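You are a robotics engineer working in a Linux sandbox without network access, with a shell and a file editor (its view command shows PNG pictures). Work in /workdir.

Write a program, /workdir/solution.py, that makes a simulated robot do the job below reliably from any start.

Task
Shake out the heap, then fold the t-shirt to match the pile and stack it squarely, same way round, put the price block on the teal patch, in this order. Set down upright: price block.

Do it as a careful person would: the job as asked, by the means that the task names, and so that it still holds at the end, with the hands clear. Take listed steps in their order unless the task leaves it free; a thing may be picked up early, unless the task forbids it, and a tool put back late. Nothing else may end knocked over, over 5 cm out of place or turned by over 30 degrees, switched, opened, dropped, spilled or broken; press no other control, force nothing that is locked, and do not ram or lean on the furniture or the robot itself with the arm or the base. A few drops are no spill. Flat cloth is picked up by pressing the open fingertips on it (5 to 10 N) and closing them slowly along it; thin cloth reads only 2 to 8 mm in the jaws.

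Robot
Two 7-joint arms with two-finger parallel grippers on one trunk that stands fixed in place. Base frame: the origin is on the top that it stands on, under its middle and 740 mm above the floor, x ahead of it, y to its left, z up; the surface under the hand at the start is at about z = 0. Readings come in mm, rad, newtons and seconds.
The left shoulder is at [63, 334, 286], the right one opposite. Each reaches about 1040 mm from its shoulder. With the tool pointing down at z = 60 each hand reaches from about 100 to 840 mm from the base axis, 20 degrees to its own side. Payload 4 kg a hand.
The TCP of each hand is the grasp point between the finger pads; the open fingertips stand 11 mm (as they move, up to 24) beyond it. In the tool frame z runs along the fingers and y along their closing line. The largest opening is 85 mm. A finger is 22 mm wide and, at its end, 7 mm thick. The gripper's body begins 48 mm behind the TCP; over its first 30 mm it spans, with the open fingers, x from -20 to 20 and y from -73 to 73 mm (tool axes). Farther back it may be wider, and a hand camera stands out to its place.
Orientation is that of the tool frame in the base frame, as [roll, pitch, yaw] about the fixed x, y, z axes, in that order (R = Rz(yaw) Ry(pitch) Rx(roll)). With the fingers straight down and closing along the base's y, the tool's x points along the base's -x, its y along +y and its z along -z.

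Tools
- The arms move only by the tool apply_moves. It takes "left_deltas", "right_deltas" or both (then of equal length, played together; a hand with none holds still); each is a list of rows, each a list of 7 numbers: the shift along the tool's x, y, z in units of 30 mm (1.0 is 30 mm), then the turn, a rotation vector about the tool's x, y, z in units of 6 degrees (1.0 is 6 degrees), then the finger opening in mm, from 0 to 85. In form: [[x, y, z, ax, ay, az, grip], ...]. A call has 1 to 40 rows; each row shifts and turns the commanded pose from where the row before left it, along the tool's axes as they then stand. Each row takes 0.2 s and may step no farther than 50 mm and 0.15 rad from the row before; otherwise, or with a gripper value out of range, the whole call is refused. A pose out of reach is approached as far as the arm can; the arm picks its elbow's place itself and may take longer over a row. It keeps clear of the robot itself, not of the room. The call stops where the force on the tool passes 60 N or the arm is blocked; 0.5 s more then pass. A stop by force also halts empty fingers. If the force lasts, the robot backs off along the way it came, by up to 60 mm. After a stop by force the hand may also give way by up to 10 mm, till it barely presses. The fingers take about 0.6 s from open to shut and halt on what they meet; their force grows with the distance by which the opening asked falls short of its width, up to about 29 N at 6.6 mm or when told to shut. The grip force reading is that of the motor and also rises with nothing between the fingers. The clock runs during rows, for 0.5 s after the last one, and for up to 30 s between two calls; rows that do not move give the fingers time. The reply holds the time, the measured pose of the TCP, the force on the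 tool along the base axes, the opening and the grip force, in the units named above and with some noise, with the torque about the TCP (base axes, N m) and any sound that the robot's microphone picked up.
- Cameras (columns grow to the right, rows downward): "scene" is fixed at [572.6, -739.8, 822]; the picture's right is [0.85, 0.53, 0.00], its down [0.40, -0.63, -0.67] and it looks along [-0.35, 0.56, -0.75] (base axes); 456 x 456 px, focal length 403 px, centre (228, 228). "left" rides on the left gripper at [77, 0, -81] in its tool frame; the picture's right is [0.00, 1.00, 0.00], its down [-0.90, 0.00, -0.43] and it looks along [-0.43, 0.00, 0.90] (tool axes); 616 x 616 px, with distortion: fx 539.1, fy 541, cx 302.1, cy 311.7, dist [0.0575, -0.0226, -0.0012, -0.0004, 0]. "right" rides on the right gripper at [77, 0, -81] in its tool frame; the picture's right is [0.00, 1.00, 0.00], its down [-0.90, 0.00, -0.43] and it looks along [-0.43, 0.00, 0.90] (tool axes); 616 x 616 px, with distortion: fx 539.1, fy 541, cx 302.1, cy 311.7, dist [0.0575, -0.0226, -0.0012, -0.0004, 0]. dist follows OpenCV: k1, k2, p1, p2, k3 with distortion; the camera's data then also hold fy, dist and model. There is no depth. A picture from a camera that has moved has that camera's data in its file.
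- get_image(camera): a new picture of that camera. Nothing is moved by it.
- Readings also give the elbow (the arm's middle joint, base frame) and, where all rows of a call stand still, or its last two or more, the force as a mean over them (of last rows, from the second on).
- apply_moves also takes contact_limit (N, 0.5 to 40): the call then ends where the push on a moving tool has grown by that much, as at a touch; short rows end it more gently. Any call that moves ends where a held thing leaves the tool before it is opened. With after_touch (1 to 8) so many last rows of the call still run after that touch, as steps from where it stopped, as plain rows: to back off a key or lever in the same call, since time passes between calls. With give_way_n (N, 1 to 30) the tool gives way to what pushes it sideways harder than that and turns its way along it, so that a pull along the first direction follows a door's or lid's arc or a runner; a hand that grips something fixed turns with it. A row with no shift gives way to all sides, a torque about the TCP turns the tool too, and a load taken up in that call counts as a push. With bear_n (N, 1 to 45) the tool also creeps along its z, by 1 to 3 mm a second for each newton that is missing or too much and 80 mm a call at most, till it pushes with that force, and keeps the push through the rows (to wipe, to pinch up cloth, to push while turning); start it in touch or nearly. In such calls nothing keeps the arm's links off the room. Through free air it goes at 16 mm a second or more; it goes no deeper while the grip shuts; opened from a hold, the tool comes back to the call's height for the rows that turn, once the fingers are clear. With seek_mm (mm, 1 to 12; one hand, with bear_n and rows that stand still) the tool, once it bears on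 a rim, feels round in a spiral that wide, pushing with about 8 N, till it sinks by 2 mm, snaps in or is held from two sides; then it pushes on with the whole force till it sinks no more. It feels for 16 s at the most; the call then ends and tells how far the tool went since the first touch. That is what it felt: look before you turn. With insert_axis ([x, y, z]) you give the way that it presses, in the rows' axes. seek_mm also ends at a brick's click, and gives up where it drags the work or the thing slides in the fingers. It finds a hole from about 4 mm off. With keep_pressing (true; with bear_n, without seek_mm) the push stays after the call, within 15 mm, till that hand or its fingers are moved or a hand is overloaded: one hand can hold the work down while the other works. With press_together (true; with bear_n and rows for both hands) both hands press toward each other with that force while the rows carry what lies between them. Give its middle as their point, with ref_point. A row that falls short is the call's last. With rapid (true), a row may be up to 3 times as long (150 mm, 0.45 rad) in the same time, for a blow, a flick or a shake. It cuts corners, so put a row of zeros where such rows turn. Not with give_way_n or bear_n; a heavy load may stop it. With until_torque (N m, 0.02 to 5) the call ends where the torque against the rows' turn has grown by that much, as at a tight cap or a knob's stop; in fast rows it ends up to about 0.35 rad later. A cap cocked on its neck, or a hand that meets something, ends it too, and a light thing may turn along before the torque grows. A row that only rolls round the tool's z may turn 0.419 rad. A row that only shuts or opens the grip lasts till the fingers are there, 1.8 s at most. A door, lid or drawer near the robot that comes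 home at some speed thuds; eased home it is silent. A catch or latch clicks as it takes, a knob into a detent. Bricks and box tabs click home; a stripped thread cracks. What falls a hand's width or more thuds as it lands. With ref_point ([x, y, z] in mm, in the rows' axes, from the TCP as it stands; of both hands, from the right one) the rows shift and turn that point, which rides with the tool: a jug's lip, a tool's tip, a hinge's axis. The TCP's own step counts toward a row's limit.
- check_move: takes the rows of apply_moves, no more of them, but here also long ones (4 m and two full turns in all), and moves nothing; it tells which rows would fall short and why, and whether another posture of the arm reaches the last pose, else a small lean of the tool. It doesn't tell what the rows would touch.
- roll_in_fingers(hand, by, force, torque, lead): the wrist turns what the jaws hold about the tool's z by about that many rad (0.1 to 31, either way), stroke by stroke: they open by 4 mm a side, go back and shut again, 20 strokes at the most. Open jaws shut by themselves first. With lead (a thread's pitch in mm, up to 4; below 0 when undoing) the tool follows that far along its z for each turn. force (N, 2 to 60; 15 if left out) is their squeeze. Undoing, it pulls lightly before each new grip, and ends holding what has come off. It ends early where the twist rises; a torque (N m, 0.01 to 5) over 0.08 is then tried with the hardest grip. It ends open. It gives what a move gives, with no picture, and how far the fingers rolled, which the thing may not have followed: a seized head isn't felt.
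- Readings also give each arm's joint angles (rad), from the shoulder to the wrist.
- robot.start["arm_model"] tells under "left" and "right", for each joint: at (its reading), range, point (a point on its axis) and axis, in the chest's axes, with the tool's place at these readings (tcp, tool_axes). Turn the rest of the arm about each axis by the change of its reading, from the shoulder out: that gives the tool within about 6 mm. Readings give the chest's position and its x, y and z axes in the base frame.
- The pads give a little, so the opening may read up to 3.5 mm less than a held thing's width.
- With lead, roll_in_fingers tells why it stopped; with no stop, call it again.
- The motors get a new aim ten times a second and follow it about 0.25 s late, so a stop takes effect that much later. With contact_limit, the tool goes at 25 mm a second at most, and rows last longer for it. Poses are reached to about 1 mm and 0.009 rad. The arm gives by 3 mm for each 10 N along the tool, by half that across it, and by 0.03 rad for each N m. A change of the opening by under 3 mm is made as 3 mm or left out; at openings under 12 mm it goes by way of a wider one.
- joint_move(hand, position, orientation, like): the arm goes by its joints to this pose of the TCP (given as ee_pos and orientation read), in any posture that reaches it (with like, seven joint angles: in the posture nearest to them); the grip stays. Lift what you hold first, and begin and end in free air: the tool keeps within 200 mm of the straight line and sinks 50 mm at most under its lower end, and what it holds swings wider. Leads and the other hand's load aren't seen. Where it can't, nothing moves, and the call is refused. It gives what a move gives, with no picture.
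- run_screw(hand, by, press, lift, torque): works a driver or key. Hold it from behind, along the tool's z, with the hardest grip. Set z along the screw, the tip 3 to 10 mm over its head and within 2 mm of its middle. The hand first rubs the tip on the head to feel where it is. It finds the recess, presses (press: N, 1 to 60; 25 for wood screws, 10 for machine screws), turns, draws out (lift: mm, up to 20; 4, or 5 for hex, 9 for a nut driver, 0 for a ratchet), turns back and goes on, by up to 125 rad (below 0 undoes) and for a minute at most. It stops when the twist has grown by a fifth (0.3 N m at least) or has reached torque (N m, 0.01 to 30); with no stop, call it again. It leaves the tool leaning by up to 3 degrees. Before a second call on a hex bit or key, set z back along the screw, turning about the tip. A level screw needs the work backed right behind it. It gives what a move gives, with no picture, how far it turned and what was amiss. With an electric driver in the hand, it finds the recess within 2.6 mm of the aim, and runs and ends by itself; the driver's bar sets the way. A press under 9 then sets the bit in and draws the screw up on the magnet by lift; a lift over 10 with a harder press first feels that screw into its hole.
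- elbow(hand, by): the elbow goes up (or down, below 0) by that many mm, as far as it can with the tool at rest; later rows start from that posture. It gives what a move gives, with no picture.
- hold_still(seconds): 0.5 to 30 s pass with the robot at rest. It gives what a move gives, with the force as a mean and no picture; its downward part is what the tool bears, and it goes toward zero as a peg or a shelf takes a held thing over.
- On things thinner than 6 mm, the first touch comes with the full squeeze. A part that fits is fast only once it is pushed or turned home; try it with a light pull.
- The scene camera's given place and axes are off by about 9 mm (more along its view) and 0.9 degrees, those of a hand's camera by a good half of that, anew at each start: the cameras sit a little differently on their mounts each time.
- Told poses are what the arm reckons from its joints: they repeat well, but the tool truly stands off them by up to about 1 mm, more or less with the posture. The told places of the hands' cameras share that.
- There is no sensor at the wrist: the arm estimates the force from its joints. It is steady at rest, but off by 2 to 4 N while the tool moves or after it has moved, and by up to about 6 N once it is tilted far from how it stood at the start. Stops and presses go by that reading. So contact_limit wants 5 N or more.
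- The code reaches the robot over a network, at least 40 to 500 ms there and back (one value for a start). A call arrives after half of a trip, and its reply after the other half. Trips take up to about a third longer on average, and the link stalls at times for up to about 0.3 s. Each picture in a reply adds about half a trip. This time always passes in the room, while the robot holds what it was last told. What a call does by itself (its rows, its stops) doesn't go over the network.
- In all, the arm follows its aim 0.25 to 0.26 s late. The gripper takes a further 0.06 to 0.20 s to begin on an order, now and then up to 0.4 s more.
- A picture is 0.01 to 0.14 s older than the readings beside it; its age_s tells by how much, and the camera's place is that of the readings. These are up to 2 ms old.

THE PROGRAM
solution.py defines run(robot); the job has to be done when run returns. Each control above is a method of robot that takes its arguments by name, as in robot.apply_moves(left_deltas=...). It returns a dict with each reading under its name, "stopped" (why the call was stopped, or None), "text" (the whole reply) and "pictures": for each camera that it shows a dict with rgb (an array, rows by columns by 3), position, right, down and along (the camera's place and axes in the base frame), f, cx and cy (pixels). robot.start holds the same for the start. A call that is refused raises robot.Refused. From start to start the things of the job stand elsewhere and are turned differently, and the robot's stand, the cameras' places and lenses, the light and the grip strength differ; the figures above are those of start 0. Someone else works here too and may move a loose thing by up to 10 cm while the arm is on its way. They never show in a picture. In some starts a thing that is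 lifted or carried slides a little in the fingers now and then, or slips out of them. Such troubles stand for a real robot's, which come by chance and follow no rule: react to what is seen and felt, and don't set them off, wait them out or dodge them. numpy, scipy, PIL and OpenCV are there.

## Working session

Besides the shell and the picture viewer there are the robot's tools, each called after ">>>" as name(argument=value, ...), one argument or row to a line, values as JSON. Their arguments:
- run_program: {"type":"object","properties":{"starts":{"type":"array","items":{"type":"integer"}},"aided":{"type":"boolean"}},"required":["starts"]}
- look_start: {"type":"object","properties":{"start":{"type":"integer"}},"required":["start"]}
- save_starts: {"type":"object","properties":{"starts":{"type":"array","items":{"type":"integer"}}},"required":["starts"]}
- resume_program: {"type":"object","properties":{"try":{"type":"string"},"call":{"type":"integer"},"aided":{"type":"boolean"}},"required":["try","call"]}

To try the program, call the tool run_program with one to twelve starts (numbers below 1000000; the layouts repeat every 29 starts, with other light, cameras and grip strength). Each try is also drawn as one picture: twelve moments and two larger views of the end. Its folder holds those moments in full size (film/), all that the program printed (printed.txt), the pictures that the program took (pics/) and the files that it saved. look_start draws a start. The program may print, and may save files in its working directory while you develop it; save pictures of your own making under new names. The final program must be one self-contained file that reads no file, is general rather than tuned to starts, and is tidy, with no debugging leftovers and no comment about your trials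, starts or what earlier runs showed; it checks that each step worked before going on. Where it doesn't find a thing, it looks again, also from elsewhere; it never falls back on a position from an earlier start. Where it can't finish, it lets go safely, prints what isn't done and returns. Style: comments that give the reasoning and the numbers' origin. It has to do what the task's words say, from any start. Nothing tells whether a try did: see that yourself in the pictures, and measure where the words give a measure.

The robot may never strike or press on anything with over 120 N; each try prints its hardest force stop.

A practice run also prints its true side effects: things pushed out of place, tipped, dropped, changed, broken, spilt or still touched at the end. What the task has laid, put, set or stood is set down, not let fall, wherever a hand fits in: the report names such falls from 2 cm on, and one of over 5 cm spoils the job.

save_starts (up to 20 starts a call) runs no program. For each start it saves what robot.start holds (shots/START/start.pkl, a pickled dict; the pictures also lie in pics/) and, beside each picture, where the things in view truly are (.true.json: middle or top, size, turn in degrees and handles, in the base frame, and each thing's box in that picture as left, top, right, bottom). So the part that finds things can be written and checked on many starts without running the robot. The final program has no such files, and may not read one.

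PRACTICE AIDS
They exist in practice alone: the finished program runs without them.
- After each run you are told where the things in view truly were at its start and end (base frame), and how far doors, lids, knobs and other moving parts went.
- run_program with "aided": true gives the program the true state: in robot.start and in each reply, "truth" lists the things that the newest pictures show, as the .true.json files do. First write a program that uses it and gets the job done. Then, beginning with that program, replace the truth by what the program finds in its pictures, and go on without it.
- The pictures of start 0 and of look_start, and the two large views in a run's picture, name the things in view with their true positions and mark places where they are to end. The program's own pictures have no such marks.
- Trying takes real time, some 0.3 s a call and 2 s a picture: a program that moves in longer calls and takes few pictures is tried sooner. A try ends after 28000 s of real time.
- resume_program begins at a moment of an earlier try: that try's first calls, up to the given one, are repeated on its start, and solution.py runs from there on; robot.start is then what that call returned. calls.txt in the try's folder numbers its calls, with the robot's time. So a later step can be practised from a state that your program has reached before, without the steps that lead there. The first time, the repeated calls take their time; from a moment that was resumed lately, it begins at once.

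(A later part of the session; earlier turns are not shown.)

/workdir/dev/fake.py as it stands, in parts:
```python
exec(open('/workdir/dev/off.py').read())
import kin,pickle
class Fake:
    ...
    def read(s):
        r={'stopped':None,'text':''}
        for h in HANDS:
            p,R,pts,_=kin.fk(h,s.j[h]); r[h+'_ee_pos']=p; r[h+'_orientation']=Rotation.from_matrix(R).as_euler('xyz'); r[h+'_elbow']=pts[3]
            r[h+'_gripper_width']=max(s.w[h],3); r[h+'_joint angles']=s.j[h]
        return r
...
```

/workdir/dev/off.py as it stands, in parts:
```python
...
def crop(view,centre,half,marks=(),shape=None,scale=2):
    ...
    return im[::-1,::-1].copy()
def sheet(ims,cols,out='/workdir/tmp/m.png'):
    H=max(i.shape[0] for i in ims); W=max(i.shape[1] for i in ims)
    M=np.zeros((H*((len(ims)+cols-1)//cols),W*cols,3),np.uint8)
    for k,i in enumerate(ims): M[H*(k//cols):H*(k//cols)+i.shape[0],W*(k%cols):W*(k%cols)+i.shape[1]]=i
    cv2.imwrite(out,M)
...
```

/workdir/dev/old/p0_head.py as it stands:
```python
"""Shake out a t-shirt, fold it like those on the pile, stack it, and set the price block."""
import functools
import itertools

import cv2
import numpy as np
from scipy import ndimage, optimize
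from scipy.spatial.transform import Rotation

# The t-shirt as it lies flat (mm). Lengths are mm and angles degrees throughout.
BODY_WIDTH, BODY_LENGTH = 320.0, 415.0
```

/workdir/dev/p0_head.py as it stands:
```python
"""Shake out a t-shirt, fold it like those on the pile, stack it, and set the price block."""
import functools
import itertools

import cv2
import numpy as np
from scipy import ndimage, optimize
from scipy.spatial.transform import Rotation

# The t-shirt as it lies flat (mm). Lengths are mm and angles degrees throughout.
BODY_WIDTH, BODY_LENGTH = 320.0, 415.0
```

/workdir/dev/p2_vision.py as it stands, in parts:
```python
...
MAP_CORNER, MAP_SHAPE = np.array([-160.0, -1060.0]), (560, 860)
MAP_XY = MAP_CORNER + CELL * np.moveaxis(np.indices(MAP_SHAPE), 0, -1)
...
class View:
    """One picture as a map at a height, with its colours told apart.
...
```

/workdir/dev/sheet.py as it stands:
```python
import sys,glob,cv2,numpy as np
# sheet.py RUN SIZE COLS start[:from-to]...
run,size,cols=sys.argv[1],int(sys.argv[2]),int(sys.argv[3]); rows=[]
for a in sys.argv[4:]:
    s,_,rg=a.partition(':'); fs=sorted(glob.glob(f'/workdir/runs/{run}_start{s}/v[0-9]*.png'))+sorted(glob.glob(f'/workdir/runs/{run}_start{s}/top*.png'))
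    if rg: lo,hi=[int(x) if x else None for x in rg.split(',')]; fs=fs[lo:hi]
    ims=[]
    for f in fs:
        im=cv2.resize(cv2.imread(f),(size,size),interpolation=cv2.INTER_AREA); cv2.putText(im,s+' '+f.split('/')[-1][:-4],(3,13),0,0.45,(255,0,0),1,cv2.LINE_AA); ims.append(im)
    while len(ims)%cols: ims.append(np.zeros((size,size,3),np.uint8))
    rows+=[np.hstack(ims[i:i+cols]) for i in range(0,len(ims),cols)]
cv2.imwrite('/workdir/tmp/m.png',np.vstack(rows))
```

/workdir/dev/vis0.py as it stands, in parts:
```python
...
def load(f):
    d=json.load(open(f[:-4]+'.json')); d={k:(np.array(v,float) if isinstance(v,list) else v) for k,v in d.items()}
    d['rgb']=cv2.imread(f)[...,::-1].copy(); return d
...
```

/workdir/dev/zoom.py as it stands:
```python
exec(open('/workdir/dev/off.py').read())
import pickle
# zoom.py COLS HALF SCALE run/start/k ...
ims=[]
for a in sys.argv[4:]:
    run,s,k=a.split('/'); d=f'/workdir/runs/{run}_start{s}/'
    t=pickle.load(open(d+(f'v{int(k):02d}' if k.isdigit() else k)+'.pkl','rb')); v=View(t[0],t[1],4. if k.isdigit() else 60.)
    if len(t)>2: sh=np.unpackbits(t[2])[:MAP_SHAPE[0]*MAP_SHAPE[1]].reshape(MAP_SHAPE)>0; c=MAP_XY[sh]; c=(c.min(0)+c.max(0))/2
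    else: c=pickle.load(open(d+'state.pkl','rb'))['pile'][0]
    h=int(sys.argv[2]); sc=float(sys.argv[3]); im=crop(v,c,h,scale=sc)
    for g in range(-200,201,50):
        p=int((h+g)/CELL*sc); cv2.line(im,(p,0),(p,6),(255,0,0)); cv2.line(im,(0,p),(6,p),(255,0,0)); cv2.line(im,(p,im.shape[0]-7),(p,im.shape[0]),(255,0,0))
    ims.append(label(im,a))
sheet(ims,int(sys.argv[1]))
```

```bash
cd /workdir; for s in 5 24; do grep "^#\|==" runs/016_start$s/log.txt | grep -B8 -A32 -m1 "<lay_on_pile" | cut -c1-170; echo; done
```

```text
   == v10 area 35460 at [555, -253] whole True
#108 [2043s t=335.7] call<travel 8   L[399, 140, 431, 130, -3, -6] f[0, 0, 0] w=84.8 e700 R[448, -577, 331, 150, 0, 0] f[0, 1, 2] w=85.2 e677
#109 [2045s t=None] call<snap get_image {'camera': 'left'} 
   == pinch {'left': ([474, -184], [1]), 'right': ([480, -316], [1])}
#110 [2052s t=340.9] call<travel 17   L[476, -181, 139, 260, -1, -4] f[0, 0, 0] w=60.0 e514 R[480, -316, 138, 92, 0, 0] f[-1, 0, 0] w=60.0 e655
#111 [2054s t=342.4] call<raise_elbows elbow {'hand': 'left', 'by': 16.9269927245102}  L[476, -182, 139, 260, -1, -4] f[0, 0, -1] w=60.0 e526 R[480, -316, 138, 92, 0, 0] 
#112 [2063s t=344.2] call<pinch 5   L[474, -182, 43, 260, -1, -4] f[0, 0, 0] w=60.0 e490 R[481, -316, 43, 92, 0, 0] f[-1, 1, 2] w=60.0 e615
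#113 [2193s t=350.0] call<pinch 7 {'bear_n': 7.0}  L[475, -185, 32, 260, -1, -4] f[0, 0, 7] w=8.8 e482 R[481, -315, 32, 92, 0, 0] f[0, 2, 8] w=8.4 e608
#114 [2314s t=357.0] call<lay_on_pile 30   L[213, 190, 333, 262, -36, 12] f[1, 0, 0] w=6.8 e694 R[212, 61, 334, 94, -6, 6] f[0, 2, 1] w=7.2 e696
#115 [2319s t=None] call<scene get_image {'camera': 'scene'} 
#116 [2429s t=364.8] call<release 25   L[433, 216, 189, 262, 0, -6] f[0, 0, -1] w=35.5 e683 R[443, 81, 188, 94, 0, 0] f[0, 0, 2] w=36.4 e607
#117 [2437s t=369.8] call<travel 20   L[398, 138, 451, 130, -3, -6] f[0, -1, -1] w=85.2 e698 R[447, -579, 331, 150, 0, 0] f[0, 0, 1] w=85.2 e678
#118 [2439s t=None] call<snap get_image {'camera': 'left'} 
#119 [2442s t=None] call<scene get_image {'camera': 'scene'} 
   == pinch {'right': ([273, 84], [5])}
#120 [2449s t=376.0] call<travel 15   L[429, 363, 330, 155, -6, 0] f[0, -1, 0] w=36.4 e696 R[273, 83, 201, 100, 0, 0] f[0, -1, 0] w=36.4 e658
#121 [2453s t=378.6] call<pinch 5   R[272, 84, 105, 100, 0, 0] f[0, 0, 1] w=36.4 e628
#122 [2456s t=380.9] call<pinch 5 {'bear_n': 7.0}  R[272, 84, 97, 100, 0, 0] f[-1, 1, 3] w=0.0 e625
#123 [2460s t=383.5] call<release 7   R[272, 84, 198, 100, 0, 0] f[0, 0, 1] w=36.0 e658
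   == pinch {'right': ([322, 88], [5])}
#124 [2463s t=385.5] call<travel 2   L[428, 365, 330, 155, -6, 0] f[0, -1, 0] w=36.4 e695 R[323, 88, 201, 100, 0, 0] f[0, 0, 1] w=36.0 e646
#125 [2468s t=387.3] call<pinch 5   R[322, 88, 103, 100, 0, 0] f[0, 0, 1] w=36.0 e615
#126 [2482s t=389.3] call<pinch 5 {'bear_n': 7.0}  R[322, 88, 98, 100, 0, 0] f[0, 1, 1] w=0.0 e613
#127 [2507s t=392.3] call<release 7   R[321, 88, 198, 100, 0, 0] f[0, 0, 0] w=36.0 e647
   == pinch {'right': ([372, 92], [5])}
#128 [2509s t=393.5] call<travel 2   L[428, 363, 330, 155, -6, 0] f[1, -1, 0] w=36.4 e696 R[372, 92, 201, 100, 0, 0] f[0, 0, 0] w=36.0 e631
#129 [2516s t=395.3] call<pinch 5   R[372, 92, 104, 100, 0, 0] f[0, 1, 2] w=36.0 e599
#130 [2661s t=401.5] call<pinch 5 {'bear_n': 7.0}  R[373, 93, 79, 100, 0, 0] f[1, -1, 7] w=0.0 e590
#131 [2725s t=405.1] call<release 7   R[372, 93, 175, 100, 0, 0] f[-1, 0, 0] w=35.5 e623
   == TROUBLE the fingers get no hold of the cloth Traceback (most recent call last):
#132 [2732s t=408.3] call<travel 11   L[428, 364, 330, 155, -6, 0] f[0, -1, 1] w=85.2 e696 R[453, -218, 536, 165, 12, -6] f[-1, 0, 2] w=85.2 e699
#133 [2734s t=None] call<snap get_image {'camera': 'right'} 
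#134 [2741s t=412.0] call<travel 7   L[428, 364, 330, 155, -6, 0] f[0, -1, 1] w=85.2 e696 R[433, -502, 507, 165, 6, 0] f[-1, 0, 2] w=85.2 e695
#135 [2743s t=None] call<snap get_image {'camera': 'right'} 
#136 [2749s t=416.0] call<travel 7   L[428, 363, 330, 155, -6, 0] f[-1, 0, 1] w=85.2 e696 R[461, -204, 538, 165, 12, -6] f[0, 1, 0] w=85.2 e697
#137 [2752s t=None] call<snap get_image {'camera': 'right'} 
#138 [2756s t=419.0] call<travel 7   L[428, 364, 330, 155, -6, 0] f[0, 0, 1] w=85.2 e696 R[525, -492, 561, 165, 18, -3] f[0, 0, 1] w=85.2 e682
#139 [2758s t=None] call<snap get_image {'camera': 'right'} 
#140 [2762s t=422.0] call<travel 7   L[428, 363, 330, 155, -6, 0] f[0, 0, 0] w=85.2 e696 R[278, -610, 454, 165, 6, 12] f[-1, 1, 2] w=85.2 e697
#141 [2764s t=None] call<snap get_image {'camera': 'right'} 
#142 [2775s t=426.7] call<travel 16   L[428, 363, 330, 155, -6, 0] f[0, 0, 0] w=85.2 e696 R[302, -69, 457, 165, 6, -15] f[0, 0, 0] w=85.2 e692

#109 [2006s t=332.9] call<travel 9   L[421, 289, 423, 130, -6, -12] f[1, 0, 0] w=85.3 e697 R[440, -474, 332, 150, 0, 0] f[-2, 1, 0] w=85.3 e688
#110 [2008s t=None] call<snap get_image {'camera': 'left'} 
   == pinch {'left': ([458, -108], [0]), 'right': ([468, -204], [0])}
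#111 [2015s t=338.3] call<travel 17   L[458, -105, 140, 260, -2, -8] f[0, 0, 0] w=60.3 e573 R[467, -205, 139, 92, 0, 0] f[-1, 0, 0] w=60.3 e634
#112 [2017s t=340.0] call<raise_elbows elbow {'hand': 'left', 'by': 20.802256210185476}  L[458, -105, 141, 260, -2, -8] f[0, -1, 0] w=60.3 e588 R[468, -205, 139, 92, 0, 0
#113 [2019s t=341.9] call<raise_elbows elbow {'hand': 'right', 'by': 25.90156008966335}  L[458, -105, 141, 260, -2, -8] f[0, -1, 0] w=60.3 e588 R[468, -205, 139, 92, 0, 0
#114 [2026s t=343.7] call<pinch 5   L[460, -105, 44, 260, -1, -8] f[0, 0, 0] w=60.3 e546 R[468, -205, 42, 92, 0, 0] f[0, 2, 0] w=60.3 e610
#115 [2280s t=353.1] call<pinch 7 {'bear_n': 7.0}  L[460, -108, 33, 260, -1, -8] f[0, -1, 7] w=7.2 e539 R[470, -204, 32, 92, 0, 0] f[1, 0, 7] w=7.5 e606
#116 [2419s t=361.2] call<lay_on_pile 32   L[224, 301, 334, 251, -42, 0] f[2, -2, 0] w=6.7 e695 R[216, 194, 334, 83, -30, 24] f[1, 0, 0] w=6.7 e653
#117 [2426s t=None] call<scene get_image {'camera': 'scene'} 
#118 [2560s t=368.3] call<release 25   L[444, 291, 190, 251, 0, 0] f[0, -1, 0] w=36.5 e682 R[443, 190, 192, 83, -6, 12] f[0, 1, -1] w=36.0 e562
#119 [2568s t=373.2] call<travel 16   L[422, 287, 445, 130, -6, -12] f[0, 0, 0] w=84.7 e698 R[438, -472, 330, 150, 0, 0] f[-1, 0, -1] w=85.3 e693
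#120 [2570s t=None] call<snap get_image {'camera': 'left'} 
#121 [2572s t=None] call<scene get_image {'camera': 'scene'} 
   == pinch {'right': ([270, 200], [-2])}
#122 [2579s t=379.4] call<travel 15   L[430, 320, 330, 148, -6, 0] f[-1, 1, 1] w=36.0 e696 R[270, 198, 200, 100, 0, 0] f[0, 1, -1] w=35.7 e599
#123 [2585s t=381.2] call<pinch 5   R[270, 200, 105, 100, 0, 0] f[-1, 1, 0] w=35.7 e568
#124 [2722s t=388.4] call<pinch 5 {'bear_n': 7.0}  R[270, 201, 76, 100, 0, 0] f[0, 1, 7] w=1.7 e558
#125 [2754s t=395.0] call<take_off_pile 24   R[542, -244, 524, 100, 12, 3] f[0, 1, -1] w=0.0 e678
#126 [2758s t=397.2] call<lay_out 6   R[435, -483, 546, 100, 9, -3] f[0, 2, -1] w=0.0 e697
#127 [2764s t=400.1] call<shake 6 {'rapid': True}  R[434, -483, 547, 100, 9, -3] f[1, 1, -1] w=0.0 e697
   == TROUBLE the right hand holds no cloth Traceback (most recent call last):
#128 [2771s t=404.7] call<release 9   R[429, -480, 648, 100, 24, -9] f[-1, 2, -2] w=36.0 e704
#129 [2778s t=408.7] call<travel 14   L[430, 320, 330, 148, -6, 0] f[-1, 0, 0] w=85.3 e696 R[418, -112, 533, 165, 15, -6] f[1, 1, -1] w=85.3 e696
#130 [2781s t=None] call<snap get_image {'camera': 'right'} 
#131 [2788s t=412.4] call<travel 7   L[430, 321, 330, 149, -6, 0] f[0, -1, 1] w=85.3 e696 R[424, -388, 458, 165, -3, 0] f[0, 1, -1] w=85.3 e699
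#132 [2790s t=None] call<snap get_image {'camera': 'right'} 
#133 [2797s t=416.2] call<travel 7   L[430, 321, 330, 149, -6, 0] f[0, -1, 1] w=85.3 e696 R[417, -132, 538, 165, 12, -3] f[-1, 1, -1] w=85.3 e698
#134 [2800s t=None] call<snap get_image {'camera': 'right'} 
#135 [2805s t=419.9] call<travel 7   L[430, 321, 330, 148, -6, 0] f[0, -1, 2] w=85.3 e696 R[477, -432, 566, 165, 15, 0] f[0, 1, -1] w=85.3 e698
#136 [2808s t=None] call<snap get_image {'camera': 'right'} 
#137 [2813s t=423.2] call<travel 5   L[430, 321, 331, 148, -6, 0] f[0, -1, 1] w=85.3 e696 R[367, -408, 427, 165, -15, 3] f[-1, 0, 0] w=85.3 e697
#138 [2815s t=None] call<snap get_image {'camera': 'right'} 
#139 [2823s t=427.3] call<travel 11   L[430, 321, 330, 149, -6, 0] f[0, -1, 1] w=85.3 e696 R[193, 8, 461, 165, 15, -9] f[-1, 1, -1] w=85.3 e695
#140 [2825s t=None] call<snap get_image {'camera': 'right'} 
#141 [2830s t=430.5] call<travel 5   L[430, 320, 331, 148, -6, 0] f[0, 0, 1] w=85.3 e695 R[391, 38, 555, 165, 21, 3] f[1, 1, -1] w=85.3 e674
#142 [2832s t=None] call<snap get_image {'camera': 'right'} 
   == TROUBLE the shirt is not to be seen Traceback (most recent call last):
#143 [2836s t=433.6] call<travel 4   L[429, 321, 330, 148, -6, 0] f[0, 0, 2] w=85.3 e695 R[418, -111, 535, 165, 15, -6] f[0, 2, -1] w=85.3 e692
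#144 [2839s t=None] call<snap get_image {'camera': 'right'} 
#145 [2844s t=436.6] call<travel 7   L[430, 321, 330, 148, -6, 0] f[0, 0, 2] w=85.3 e696 R[425, -390, 458, 165, -3, 0] f[-1, 3, 0] w=85.3 e698
```

```bash
cd /workdir; for s in 0 1 2 3 4 5 7 8 11 21 24; do echo -n "$s: "; grep -E "strip|packet|hang|faults" runs/016_start$s/printed.txt | head -4| tr '\n' '|'; echo; done
python3 - <<'E'
exec(open('/workdir/dev/off.py').read())
import pickle,re
rows=[]
for grp in ((2,5,11,24,0,7),(3,1,4,8,21,12)):
    A=[];B=[]
    for s in grp:
        d=f'/workdir/runs/016_start{s}/'
        k=int(re.search(r'strip v(\d+)',open(d+'printed.txt').read()).group(1))
        for kk,L,h in ((k,A,240),(k+1,B,140)):
            t=pickle.load(open(d+f'v{kk:02d}.pkl','rb')); v=View(t[0],t[1],4.)
            sh=np.unpackbits(t[2])[:MAP_SHAPE[0]*MAP_SHAPE[1]].reshape(MAP_SHAPE)>0; c=MAP_XY[sh]; c=(c.min(0)+c.max(0))/2
            im=crop(v,c,h,scale=2.2); w=im.shape[1]; im=im[:,w//2-150:w//2+150].copy(); cv2.putText(im,str(s),(3,15),0,0.6,(255,0,0),2); L.append(im)
    rows+=[np.hstack(A),np.hstack(B)]
cv2.imwrite('/workdir/tmp/m.png',np.vstack(rows))
E
```

```text
0:  strip v9 [[82, -70], [82, -80], [85, -89], [79, -97]]| packet [215, 196]| hang [7.7, 7.7]| faults [-5, -11, -7, -5]|
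1:  strip v9 [[85, -73], [88, -80], [91, -85], [84, -94]]| packet [205, 223]| hang [3.6, 6.8]| faults [2, -6, -7, -1]|
2:  strip v9 [[80, -76], [81, -81], [81, -83], [84, -93]]| packet [230, 198]| hang [7.9, 6.9]| faults [-4, 2, 1, -12]|
3:  strip v9 [[64, -84], [82, -89], [83, -89], [76, -96]]| packet [231, 188]| hang [6.4, 6.8]| faults [6, -9, 5, -2]|
4:  strip v9 [[70, -78], [86, -86], [87, -89], [82, -93]]| packet [222, 199]| hang [7.6, 7.6]| faults [11, -2, 1, 13]|
5:  strip v9 [[69, -77], [76, -82], [87, -86], [91, -97]]| packet [199, 192]| hang [6.8, 7.2]| faults [-7, -13, -9, -12]|
7:  strip v9 [[80, -89], [85, -89], [87, -88], [88, -93]]| packet [200, 185]| hang [4.3, 7.3]| faults [-8, -12, -3, -14]|
8:  strip v10 [[76, -70], [79, -89], [82, -90], [80, -86]]| packet [205, 184]| hang [7.6, 8.0]| faults [-18, -10, -7, 1]|
11:  strip v9 [[72, -72], [84, -74], [94, -82], [93, -101]]| packet [220, 201]| hang [7.4, 8.2]| faults [-12, -12, -5, -10]|
21:  strip v9 [[90, -77], [80, -88], [80, -94], [76, -94]]| packet [162, 190]| hang [6.8, 6.8]| faults [9, -6, -3, -15]|
24:  strip v9 [[73, -90], [82, -92], [88, -90], [92, -96]]| packet [224, 206]| hang [6.7, 6.7]| faults [-14, -21, -9, -22]|
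```

View /workdir/tmp/m.png

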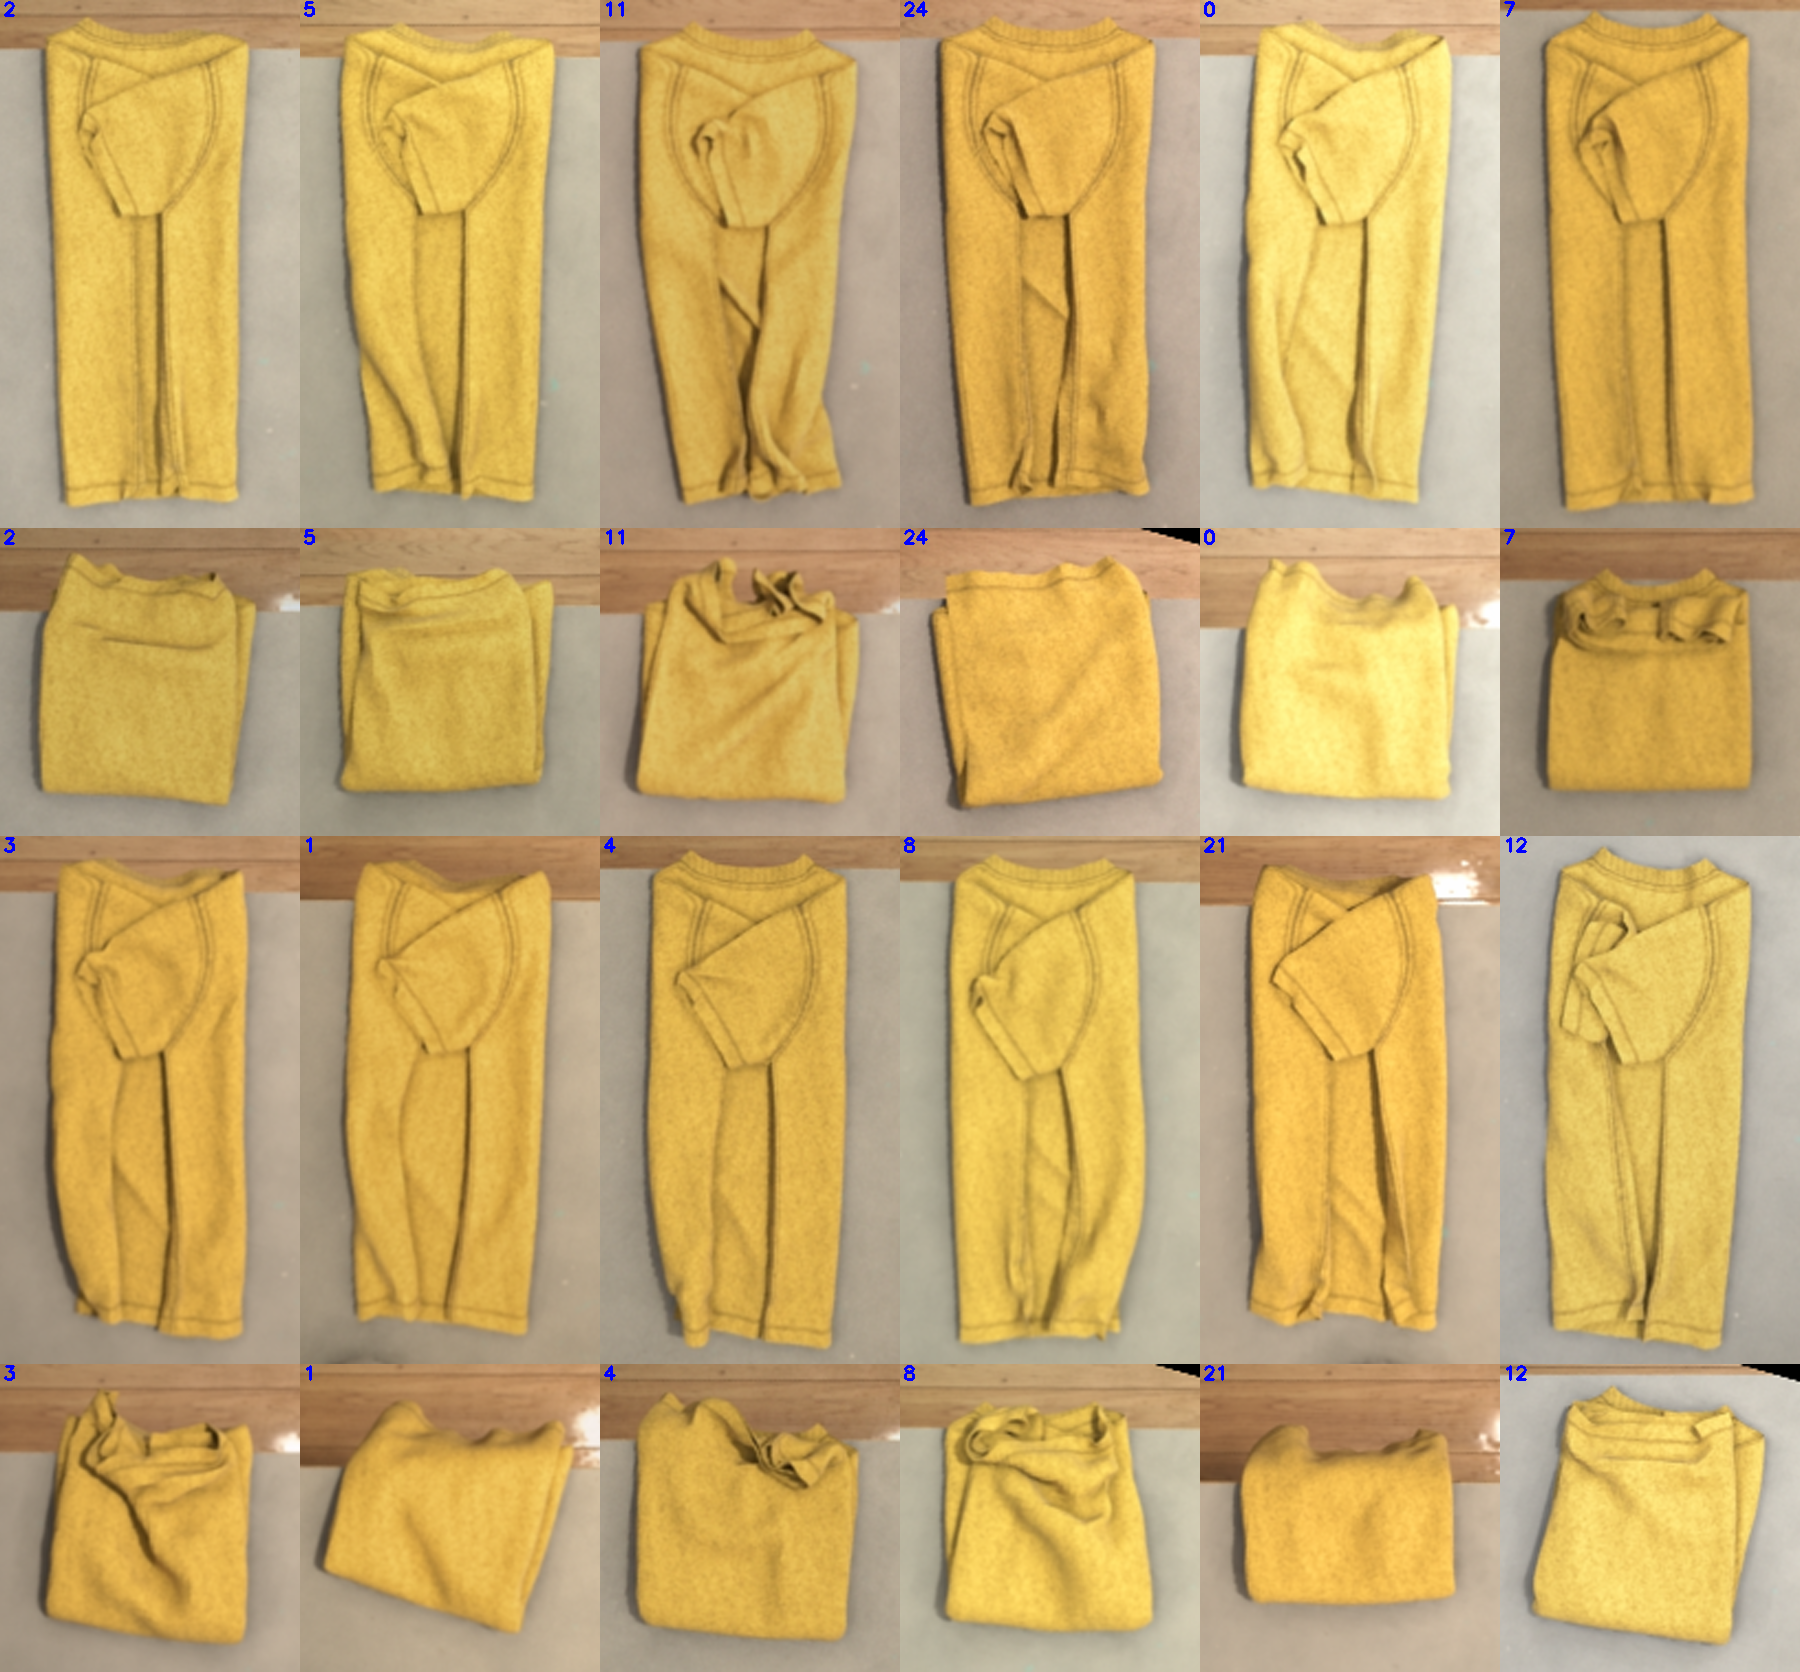

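```bash
cd /workdir; for s in 1 21; do grep -m1 "== pile" runs/016_start$s/log.txt; grep -A16 -m1 "== v09" runs/016_start$s/log.txt | cut -c1-190; grep -B3 -m1 "== v09" runs/016_start$s/log.txt | cut -c1-190|head -2; echo; done; for r in 014 015; do for s in 1 21; do [ -d runs/${r}_start$s ] && { echo $r $s; grep -E "strip|packet" runs/${r}_start$s/printed.txt | head -4;} ; done; done; ls runs | grep -E "_start(1|9|13|14|18|21)$" | tr '\n' ' '
```

```text
   == pile [241, -23] -0.0 [222, 182] spot [136, -412] edge 522.0
   == v09 area 69776 at [345, -414] whole True
   == pinch {'left': ([160, -356], [0]), 'right': ([146, -460], [0])}
#108 [2049s t=318.2] call<travel 17   L[168, -356, 127, 204, -11, -5] f[1, -1, 0] w=36.0 e482 R[148, -469, 126, 92, 0, 20] f[3, 1, 0] w=36.4 e691
#109 [2067s t=320.8] call<pinch 5   L[165, -354, 30, 204, -11, -5] f[1, -3, 1] w=36.0 e449 R[145, -467, 30, 92, -1, 20] f[2, 1, 1] w=36.7 e634
#110 [2222s t=328.5] call<pinch 5 {'bear_n': 7.0}  L[164, -357, 30, 204, -11, -5] f[3, -4, 7] w=7.6 e450 R[146, -467, 29, 92, -1, 20] f[4, 2, 8] w=4.3 e634
#111 [2345s t=335.9] call<release 26   L[542, -352, 142, 213, 12, -23] f[1, -1, 0] w=36.0 e447 R[548, -468, 143, 100, 0, 0] f[2, 1, 1] w=36.0 e625
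#112 [2365s t=340.6] call<travel 15   L[433, 329, 330, 150, -6, 0] f[1, -2, 0] w=85.3 e695 R[432, -461, 505, 165, 6, 3] f[1, 1, 0] w=85.3 e698
#113 [2368s t=None] call<snap get_image {'camera': 'right'} 
       [[540, -456, -55], [566, -363, -89], [483, -468, 9], [516, -353, 13]] neck [533, -438, -47] open 0.23 top 43.0
#114 [2371s t=343.3] call<travel 3   L[429, 330, 330, 150, -6, 0] f[1, -2, 0] w=85.3 e696 R[484, -400, 566, 165, 15, -3] f[2, 0, 1] w=85.3 e699
#115 [2373s t=None] call<snap get_image {'camera': 'right'} 
       [[540, -456, -55], [566, -363, -89], [483, -468, 9], [516, -353, 13]] neck [533, -438, -47] open 0.23 top 43.0
   == v10 area 30748 at [480, -403] whole True
#116 [2378s t=347.6] call<travel 10   L[255, -43, 432, 130, 3, -3] f[1, -2, 0] w=85.3 e697 R[366, -740, 332, 150, 0, 0] f[2, 1, 2] w=85.3 e657
#117 [2381s t=None] call<snap get_image {'camera': 'left'} 
       [[540, -456, -55], [566, -363, -89], [483, -468, 9], [516, -353, 13]] neck [533, -438, -47] open 0.23 top 43.0
   == pinch {'left': ([428, -347], [0]), 'right': ([398, -443], [0])}
#106 [2039s t=312.4] call<travel 11   L[430, 330, 330, 150, -6, 0] f[2, 0, 2] w=85.0 e694 R[438, -475, 504, 165, 6, 3] f[2, 0, -1] w=85.3 e695
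#107 [2042s t=None] call<snap get_image {'camera': 'right'} 

   == pile [250, 63] -0.0 [220, 182] spot [136, -324] edge 514.0
   == v09 area 68044 at [349, -306] whole True
   == pinch {'left': ([166, -241], [93]), 'right': ([162, -366], [93])}
#110 [2236s t=346.9] call<travel 15   L[168, -242, 129, 180, -4, 0] f[-1, 0, -3] w=36.0 e563 R[170, -371, 128, 148, -24, 15] f[4, -1, 2] w=36.4 e685
#111 [2239s t=348.4] call<raise_elbows elbow {'hand': 'left', 'by': 13.862931592692576}  L[168, -241, 129, 180, -4, 0] f[0, 0, -2] w=36.0 e573 R[170, -371, 128, 148, -24, 15] f[4, -1, 2] w=3
#112 [2258s t=350.9] call<pinch 5   L[166, -242, 28, 180, -4, 0] f[1, -1, -1] w=36.0 e530 R[171, -371, 30, 148, -24, 15] f[3, 0, 4] w=36.4 e618
#113 [2308s t=354.1] call<pinch 5 {'bear_n': 7.0}  L[166, -246, 28, 180, -4, -1] f[0, -3, 7] w=4.4 e529 R[171, -372, 30, 148, -23, 15] f[5, 2, 7] w=4.1 e617
#114 [2417s t=361.6] call<release 27   L[540, -229, 140, 184, 6, -11] f[0, -1, -1] w=36.4 e497 R[549, -365, 141, 152, 0, 6] f[3, 0, 0] w=36.0 e631
#115 [2434s t=365.3] call<travel 13   L[429, 330, 330, 150, -6, 0] f[0, 1, -2] w=85.3 e696 R[436, -222, 500, 165, 6, -12] f[3, 0, -1] w=85.3 e697
#116 [2436s t=None] call<snap get_image {'camera': 'right'} 
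       [[543, -362, -96], [542, -238, -96], [503, -360, 9], [511, -241, 12]] neck [527, -300, -74] open 0.2 top 33.0
#117 [2439s t=367.4] call<travel 3   L[430, 329, 329, 150, -6, 0] f[0, 0, -2] w=85.3 e696 R[500, -305, 565, 165, 15, -3] f[1, 0, -3] w=85.3 e695
#118 [2441s t=None] call<snap get_image {'camera': 'right'} 
       [[543, -362, -96], [542, -238, -96], [503, -360, 9], [511, -241, 12]] neck [527, -300, -74] open 0.2 top 33.0
   == v10 area 26004 at [495, -303] whole True
#119 [2448s t=371.9] call<travel 10   L[267, 1, 430, 130, 3, 3] f[-2, -2, 0] w=85.3 e697 R[368, -653, 331, 150, 0, 0] f[3, 1, 0] w=85.3 e683
#120 [2450s t=None] call<snap get_image {'camera': 'left'} 
       [[543, -362, -96], [542, -238, -96], [503, -360, 9], [511, -241, 12]] neck [527, -300, -74] open 0.2 top 33.0
#108 [2226s t=341.5] call<travel 13   L[430, 330, 331, 150, -6, 0] f[2, 0, -2] w=84.7 e689 R[444, -250, 505, 165, 6, -9] f[1, 2, -2] w=85.3 e698
#109 [2228s t=None] call<snap get_image {'camera': 'right'} 

014 1
014 21
015 1
015 21
008_start1 008_start14 008_start21 009_start1 009_start21 010_start1 010_start21 013_start1 013_start21 014_start1 014_start21 015_start1 015_start21 016_start1 016_start21 
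```

```bash
cd /workdir; python3 dev/sheet.py 015 300 6 1:5,11 21:5,11; cp tmp/m.png tmp/a.png; python3 dev/sheet.py 014 300 6 1:5,11 21:5,11 ; cp tmp/m.png tmp/b.png; python3 dev/sheet.py 016 300 6 1:5,11 21:5,11; python3 -c "
import cv2,numpy as np
cv2.imwrite('/workdir/tmp/m.png',np.vstack([cv2.imread('/workdir/tmp/'+f+'.png') for f in 'bam']))"
```

```text
(no output)
```

View /workdir/tmp/m.png

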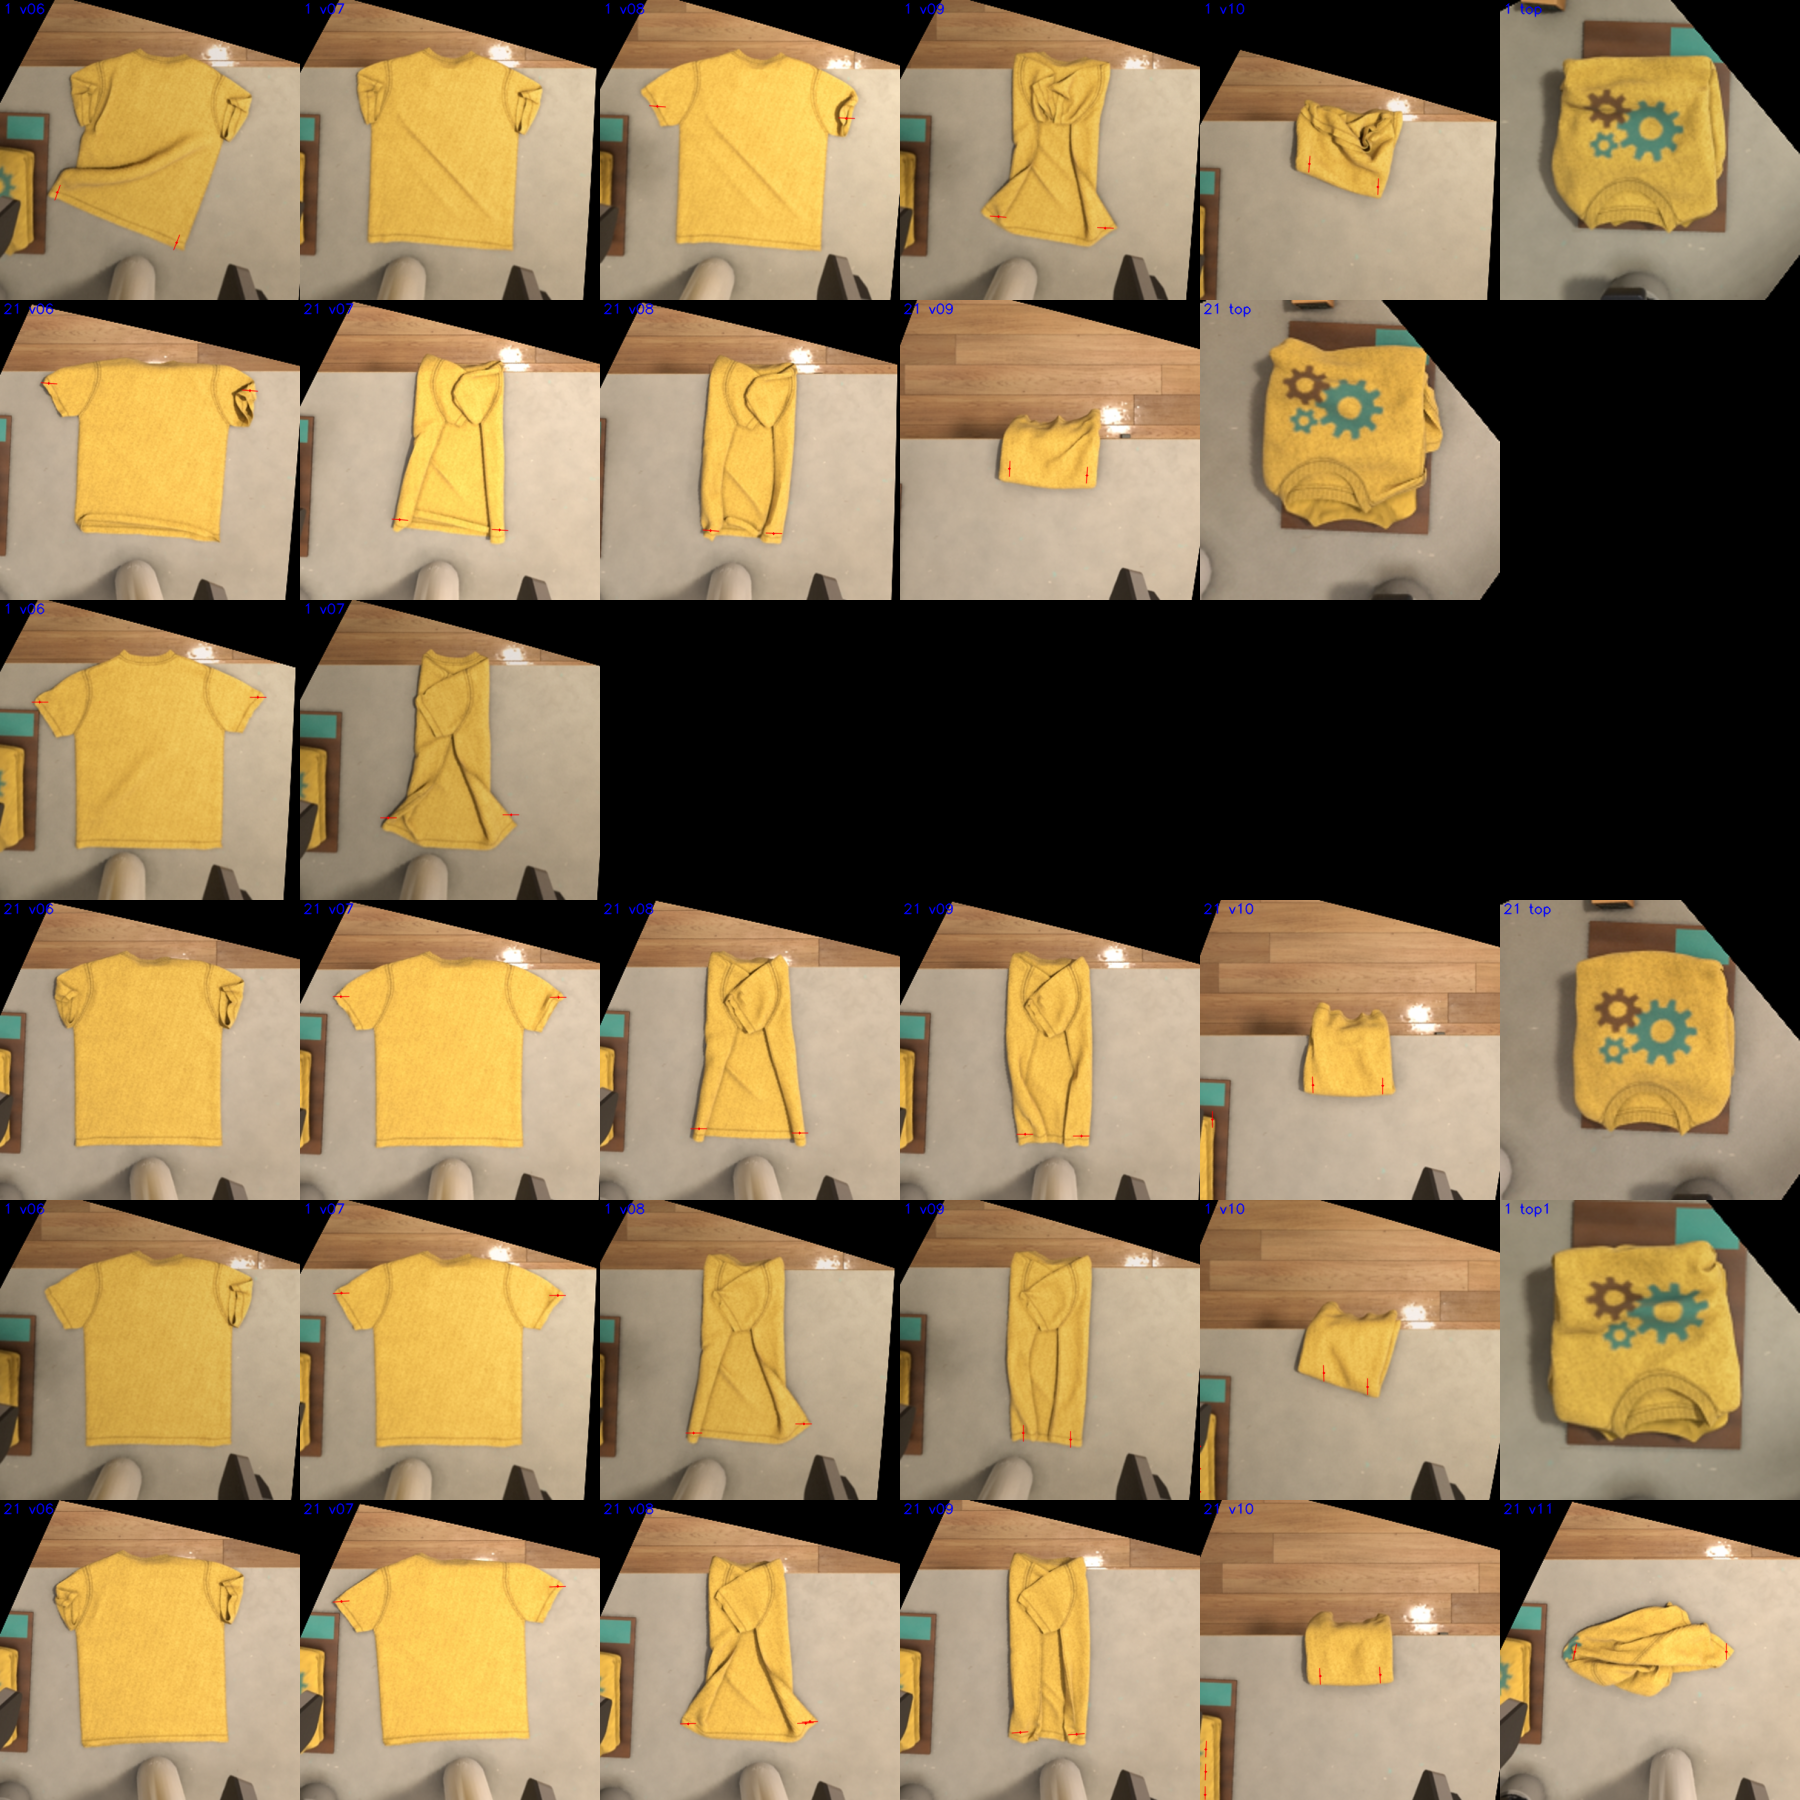

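```bash
cd /workdir; python3 - <<'E'
exec(open('/workdir/dev/off.py').read())
import pickle,re
for s in (0,1,2,3,4,5,7,8,11,12,21,24):
    d=f'/workdir/runs/016_start{s}/'; L=open(d+'log.txt').read()
    k=int(re.search(r'strip v(\d+)',open(d+'printed.txt').read()).group(1))
    out=[]
    for kk in (k-2,k,k+1):
        t=pickle.load(open(d+f'v{kk:02d}.pkl','rb'))
        sh=np.unpackbits(t[2])[:MAP_SHAPE[0]*MAP_SHAPE[1]].reshape(MAP_SHAPE)>0; c=MAP_XY[sh]
        pre=L[:L.index(f'== v{kk:02d}')]
        m=re.findall(r'(\[\[.*\]\]) neck (\[.*?\]) open \S+ top (\S+)',pre)[-1]
        out.append((int(np.percentile(c[:,0],1)),eval(m[1]),[q[0] for q in eval(m[0])[:2]]))
    print(s,re.search(r'spot.*',L).group(0),out)
E
```

```text
0 spot [216, -264] edge 624.0 [(226, [642, -263, -16], [217, 224]), (230, [638, -281, -21], [235, 247]), (474, [634, -285, -30], [644, 668])]
1 spot [136, -412] edge 522.0 [(142, [545, -409, -29], [139, 133]), (144, [543, -419, -32], [149, 159]), (388, [533, -438, -47], [540, 566])]
2 spot [216, -416] edge 622.0 [(222, [642, -400, -10], [219, 215]), (218, [639, -403, -9], [233, 225]), (458, [642, -408, -17], [646, 660])]
3 spot [216, -396] edge 622.0 [(224, [642, -386, -15], [225, 218]), (228, [639, -407, -23], [228, 253]), (456, [641, -410, -32], [639, 679])]
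4 spot [192, -360] edge 602.0 [(202, [626, -355, 2], [195, 195]), (200, [625, -360, 2], [201, 213]), (448, [632, -367, 2], [619, 650])]
5 spot [216, -248] edge 624.0 [(224, [643, -242, -12], [218, 216]), (232, [640, -249, -17], [232, 246]), (458, [643, -252, -27], [645, 627])]
7 spot [180, -272] edge 594.0 [(182, [609, -261, 2], [181, 174]), (180, [607, -270, 2], [188, 196]), (436, [619, -270, 2], [577, 588])]
8 spot [220, -380] edge 624.0 [(226, [639, -380, -11], [257, 269]), (216, [636, -380, -4], [222, 220]), (446, [637, -377, -4], [627, 627])]
11 spot [216, -240] edge 624.0 [(226, [642, -227, -15], [222, 224]), (214, [625, -237, 2], [224, 219]), (458, [635, -236, -4], [663, 670])]
12 spot [172, -464] edge 590.0 [(160, [583, -461, 2], [156, 156]), (162, [585, -483, 2], [163, 183]), (388, [591, -489, 2], [587, 583])]
21 spot [136, -324] edge 514.0 [(150, [545, -286, -33], [150, 137]), (152, [548, -300, -36], [163, 161]), (418, [527, -300, -74], [543, 542])]
24 spot [208, -144] edge 620.0 [(226, [639, -152, -8], [269, 265]), (212, [630, -150, 2], [222, 223]), (444, [631, -142, -1], [650, 643])]
```

```bash
cd /workdir; for s in 3 7 8 11 21; do ls runs/016_start$s/v*.png | wc -l; done; python3 dev/sheet.py 016 200 9 3:10,19 7:10,-1 8:11,-1 11:10,-1 21:10,-1; cp tmp/m.png tmp/a.png; python3 dev/zoom.py 4 260 1.7 016/12/6 016/12/7 016/12/8 016/0/18; python3 -c "
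import cv2,numpy as np
a,b=cv2.imread('/workdir/tmp/a.png'),cv2.imread('/workdir/tmp/m.png'); b=cv2.resize(b,(a.shape[1],int(b.shape[0]*a.shape[1]/b.shape[1])))
cv2.imwrite('/workdir/tmp/m.png',np.vstack([b,a]))"; grep -A14 "== v0[5678] " runs/016_start12/log.txt | grep -E "==|shake|bear" | cut -c1-170
```

```text
19
22
21
20
19
   == v05 area 110404 at [380, -486] whole True
   == pinch {'left': ([214, -622], [83]), 'right': ([468, -656], [83])}
#74 [1260s t=198.7] call<pinch 5 {'bear_n': 7.0}  L[215, -623, 26, 92, 2, -49] f[1, 1, 7] w=3.6 e258 R[464, -655, 28, 172, 16, -2] f[0, 3, 7] w=2.7 e590 left hand out of 
#76 [1365s t=206.6] call<shake 6 {'rapid': True}  L[486, -328, 451, 55, 18, -35] f[2, -1, -2] w=3.6 e587 R[490, -590, 455, 85, 6, 0] f[0, 2, 0] w=2.4 e666
   == v06 area 126964 at [381, -412] whole True
   == pinch {'left': ([170, -344], [6]), 'right': ([202, -584], [6])}
#83 [1567s t=237.2] call<pinch 5 {'bear_n': 7.0}  L[173, -346, 28, 164, -8, 2] f[0, 2, 8] w=3.6 e413 R[203, -584, 26, 100, 0, 0] f[1, 2, 7] w=3.6 e642
#85 [1653s t=244.4] call<shake 6 {'rapid': True}  L[477, -333, 452, 156, 30, -30] f[2, -1, -1] w=3.3 e597 R[486, -586, 457, 92, 6, 0] f[-2, 0, -1] w=3.6 e671
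   == v07 area 122840 at [372, -481] whole True
   == pinch {'left': ([189, -354], [-3]), 'right': ([161, -584], [-3])}
#92 [1856s t=277.4] call<pinch 5 {'bear_n': 7.0}  L[191, -353, 28, 68, -4, -12] f[3, -1, 7] w=3.9 e489 R[161, -584, 26, 84, 0, 0] f[-2, 0, 7] w=3.6 e644
#94 [1936s t=285.0] call<shake 6 {'rapid': True}  L[485, -337, 450, 75, 11, -41] f[3, -1, -1] w=3.3 e589 R[487, -579, 456, 91, 6, 0] f[-1, 2, -1] w=3.6 e671
   == v08 area 124696 at [368, -457] whole True
   == pinch {'left': ([565, -388], [104]), 'right': ([197, -587], [-5])}
#101 [2211s t=320.6] call<pinch 5 {'bear_n': 7.0}  L[561, -389, 28, 140, 25, -21] f[-2, -2, 9] w=4.5 e367 R[199, -588, 26, 84, 0, 0] f[0, 2, 7] w=3.6 e641
#103 [2302s t=328.6] call<shake 6 {'rapid': True}  L[482, -252, 454, 203, 24, -23] f[3, 0, -2] w=3.3 e616 R[486, -665, 457, 147, 6, -6] f[-1, 2, -1] w=3.3 e642
   == v09 area 82716 at [306, -472] whole True
   == pinch {'left': ([425, -547], [80]), 'right': ([204, -688], [-14])}
```

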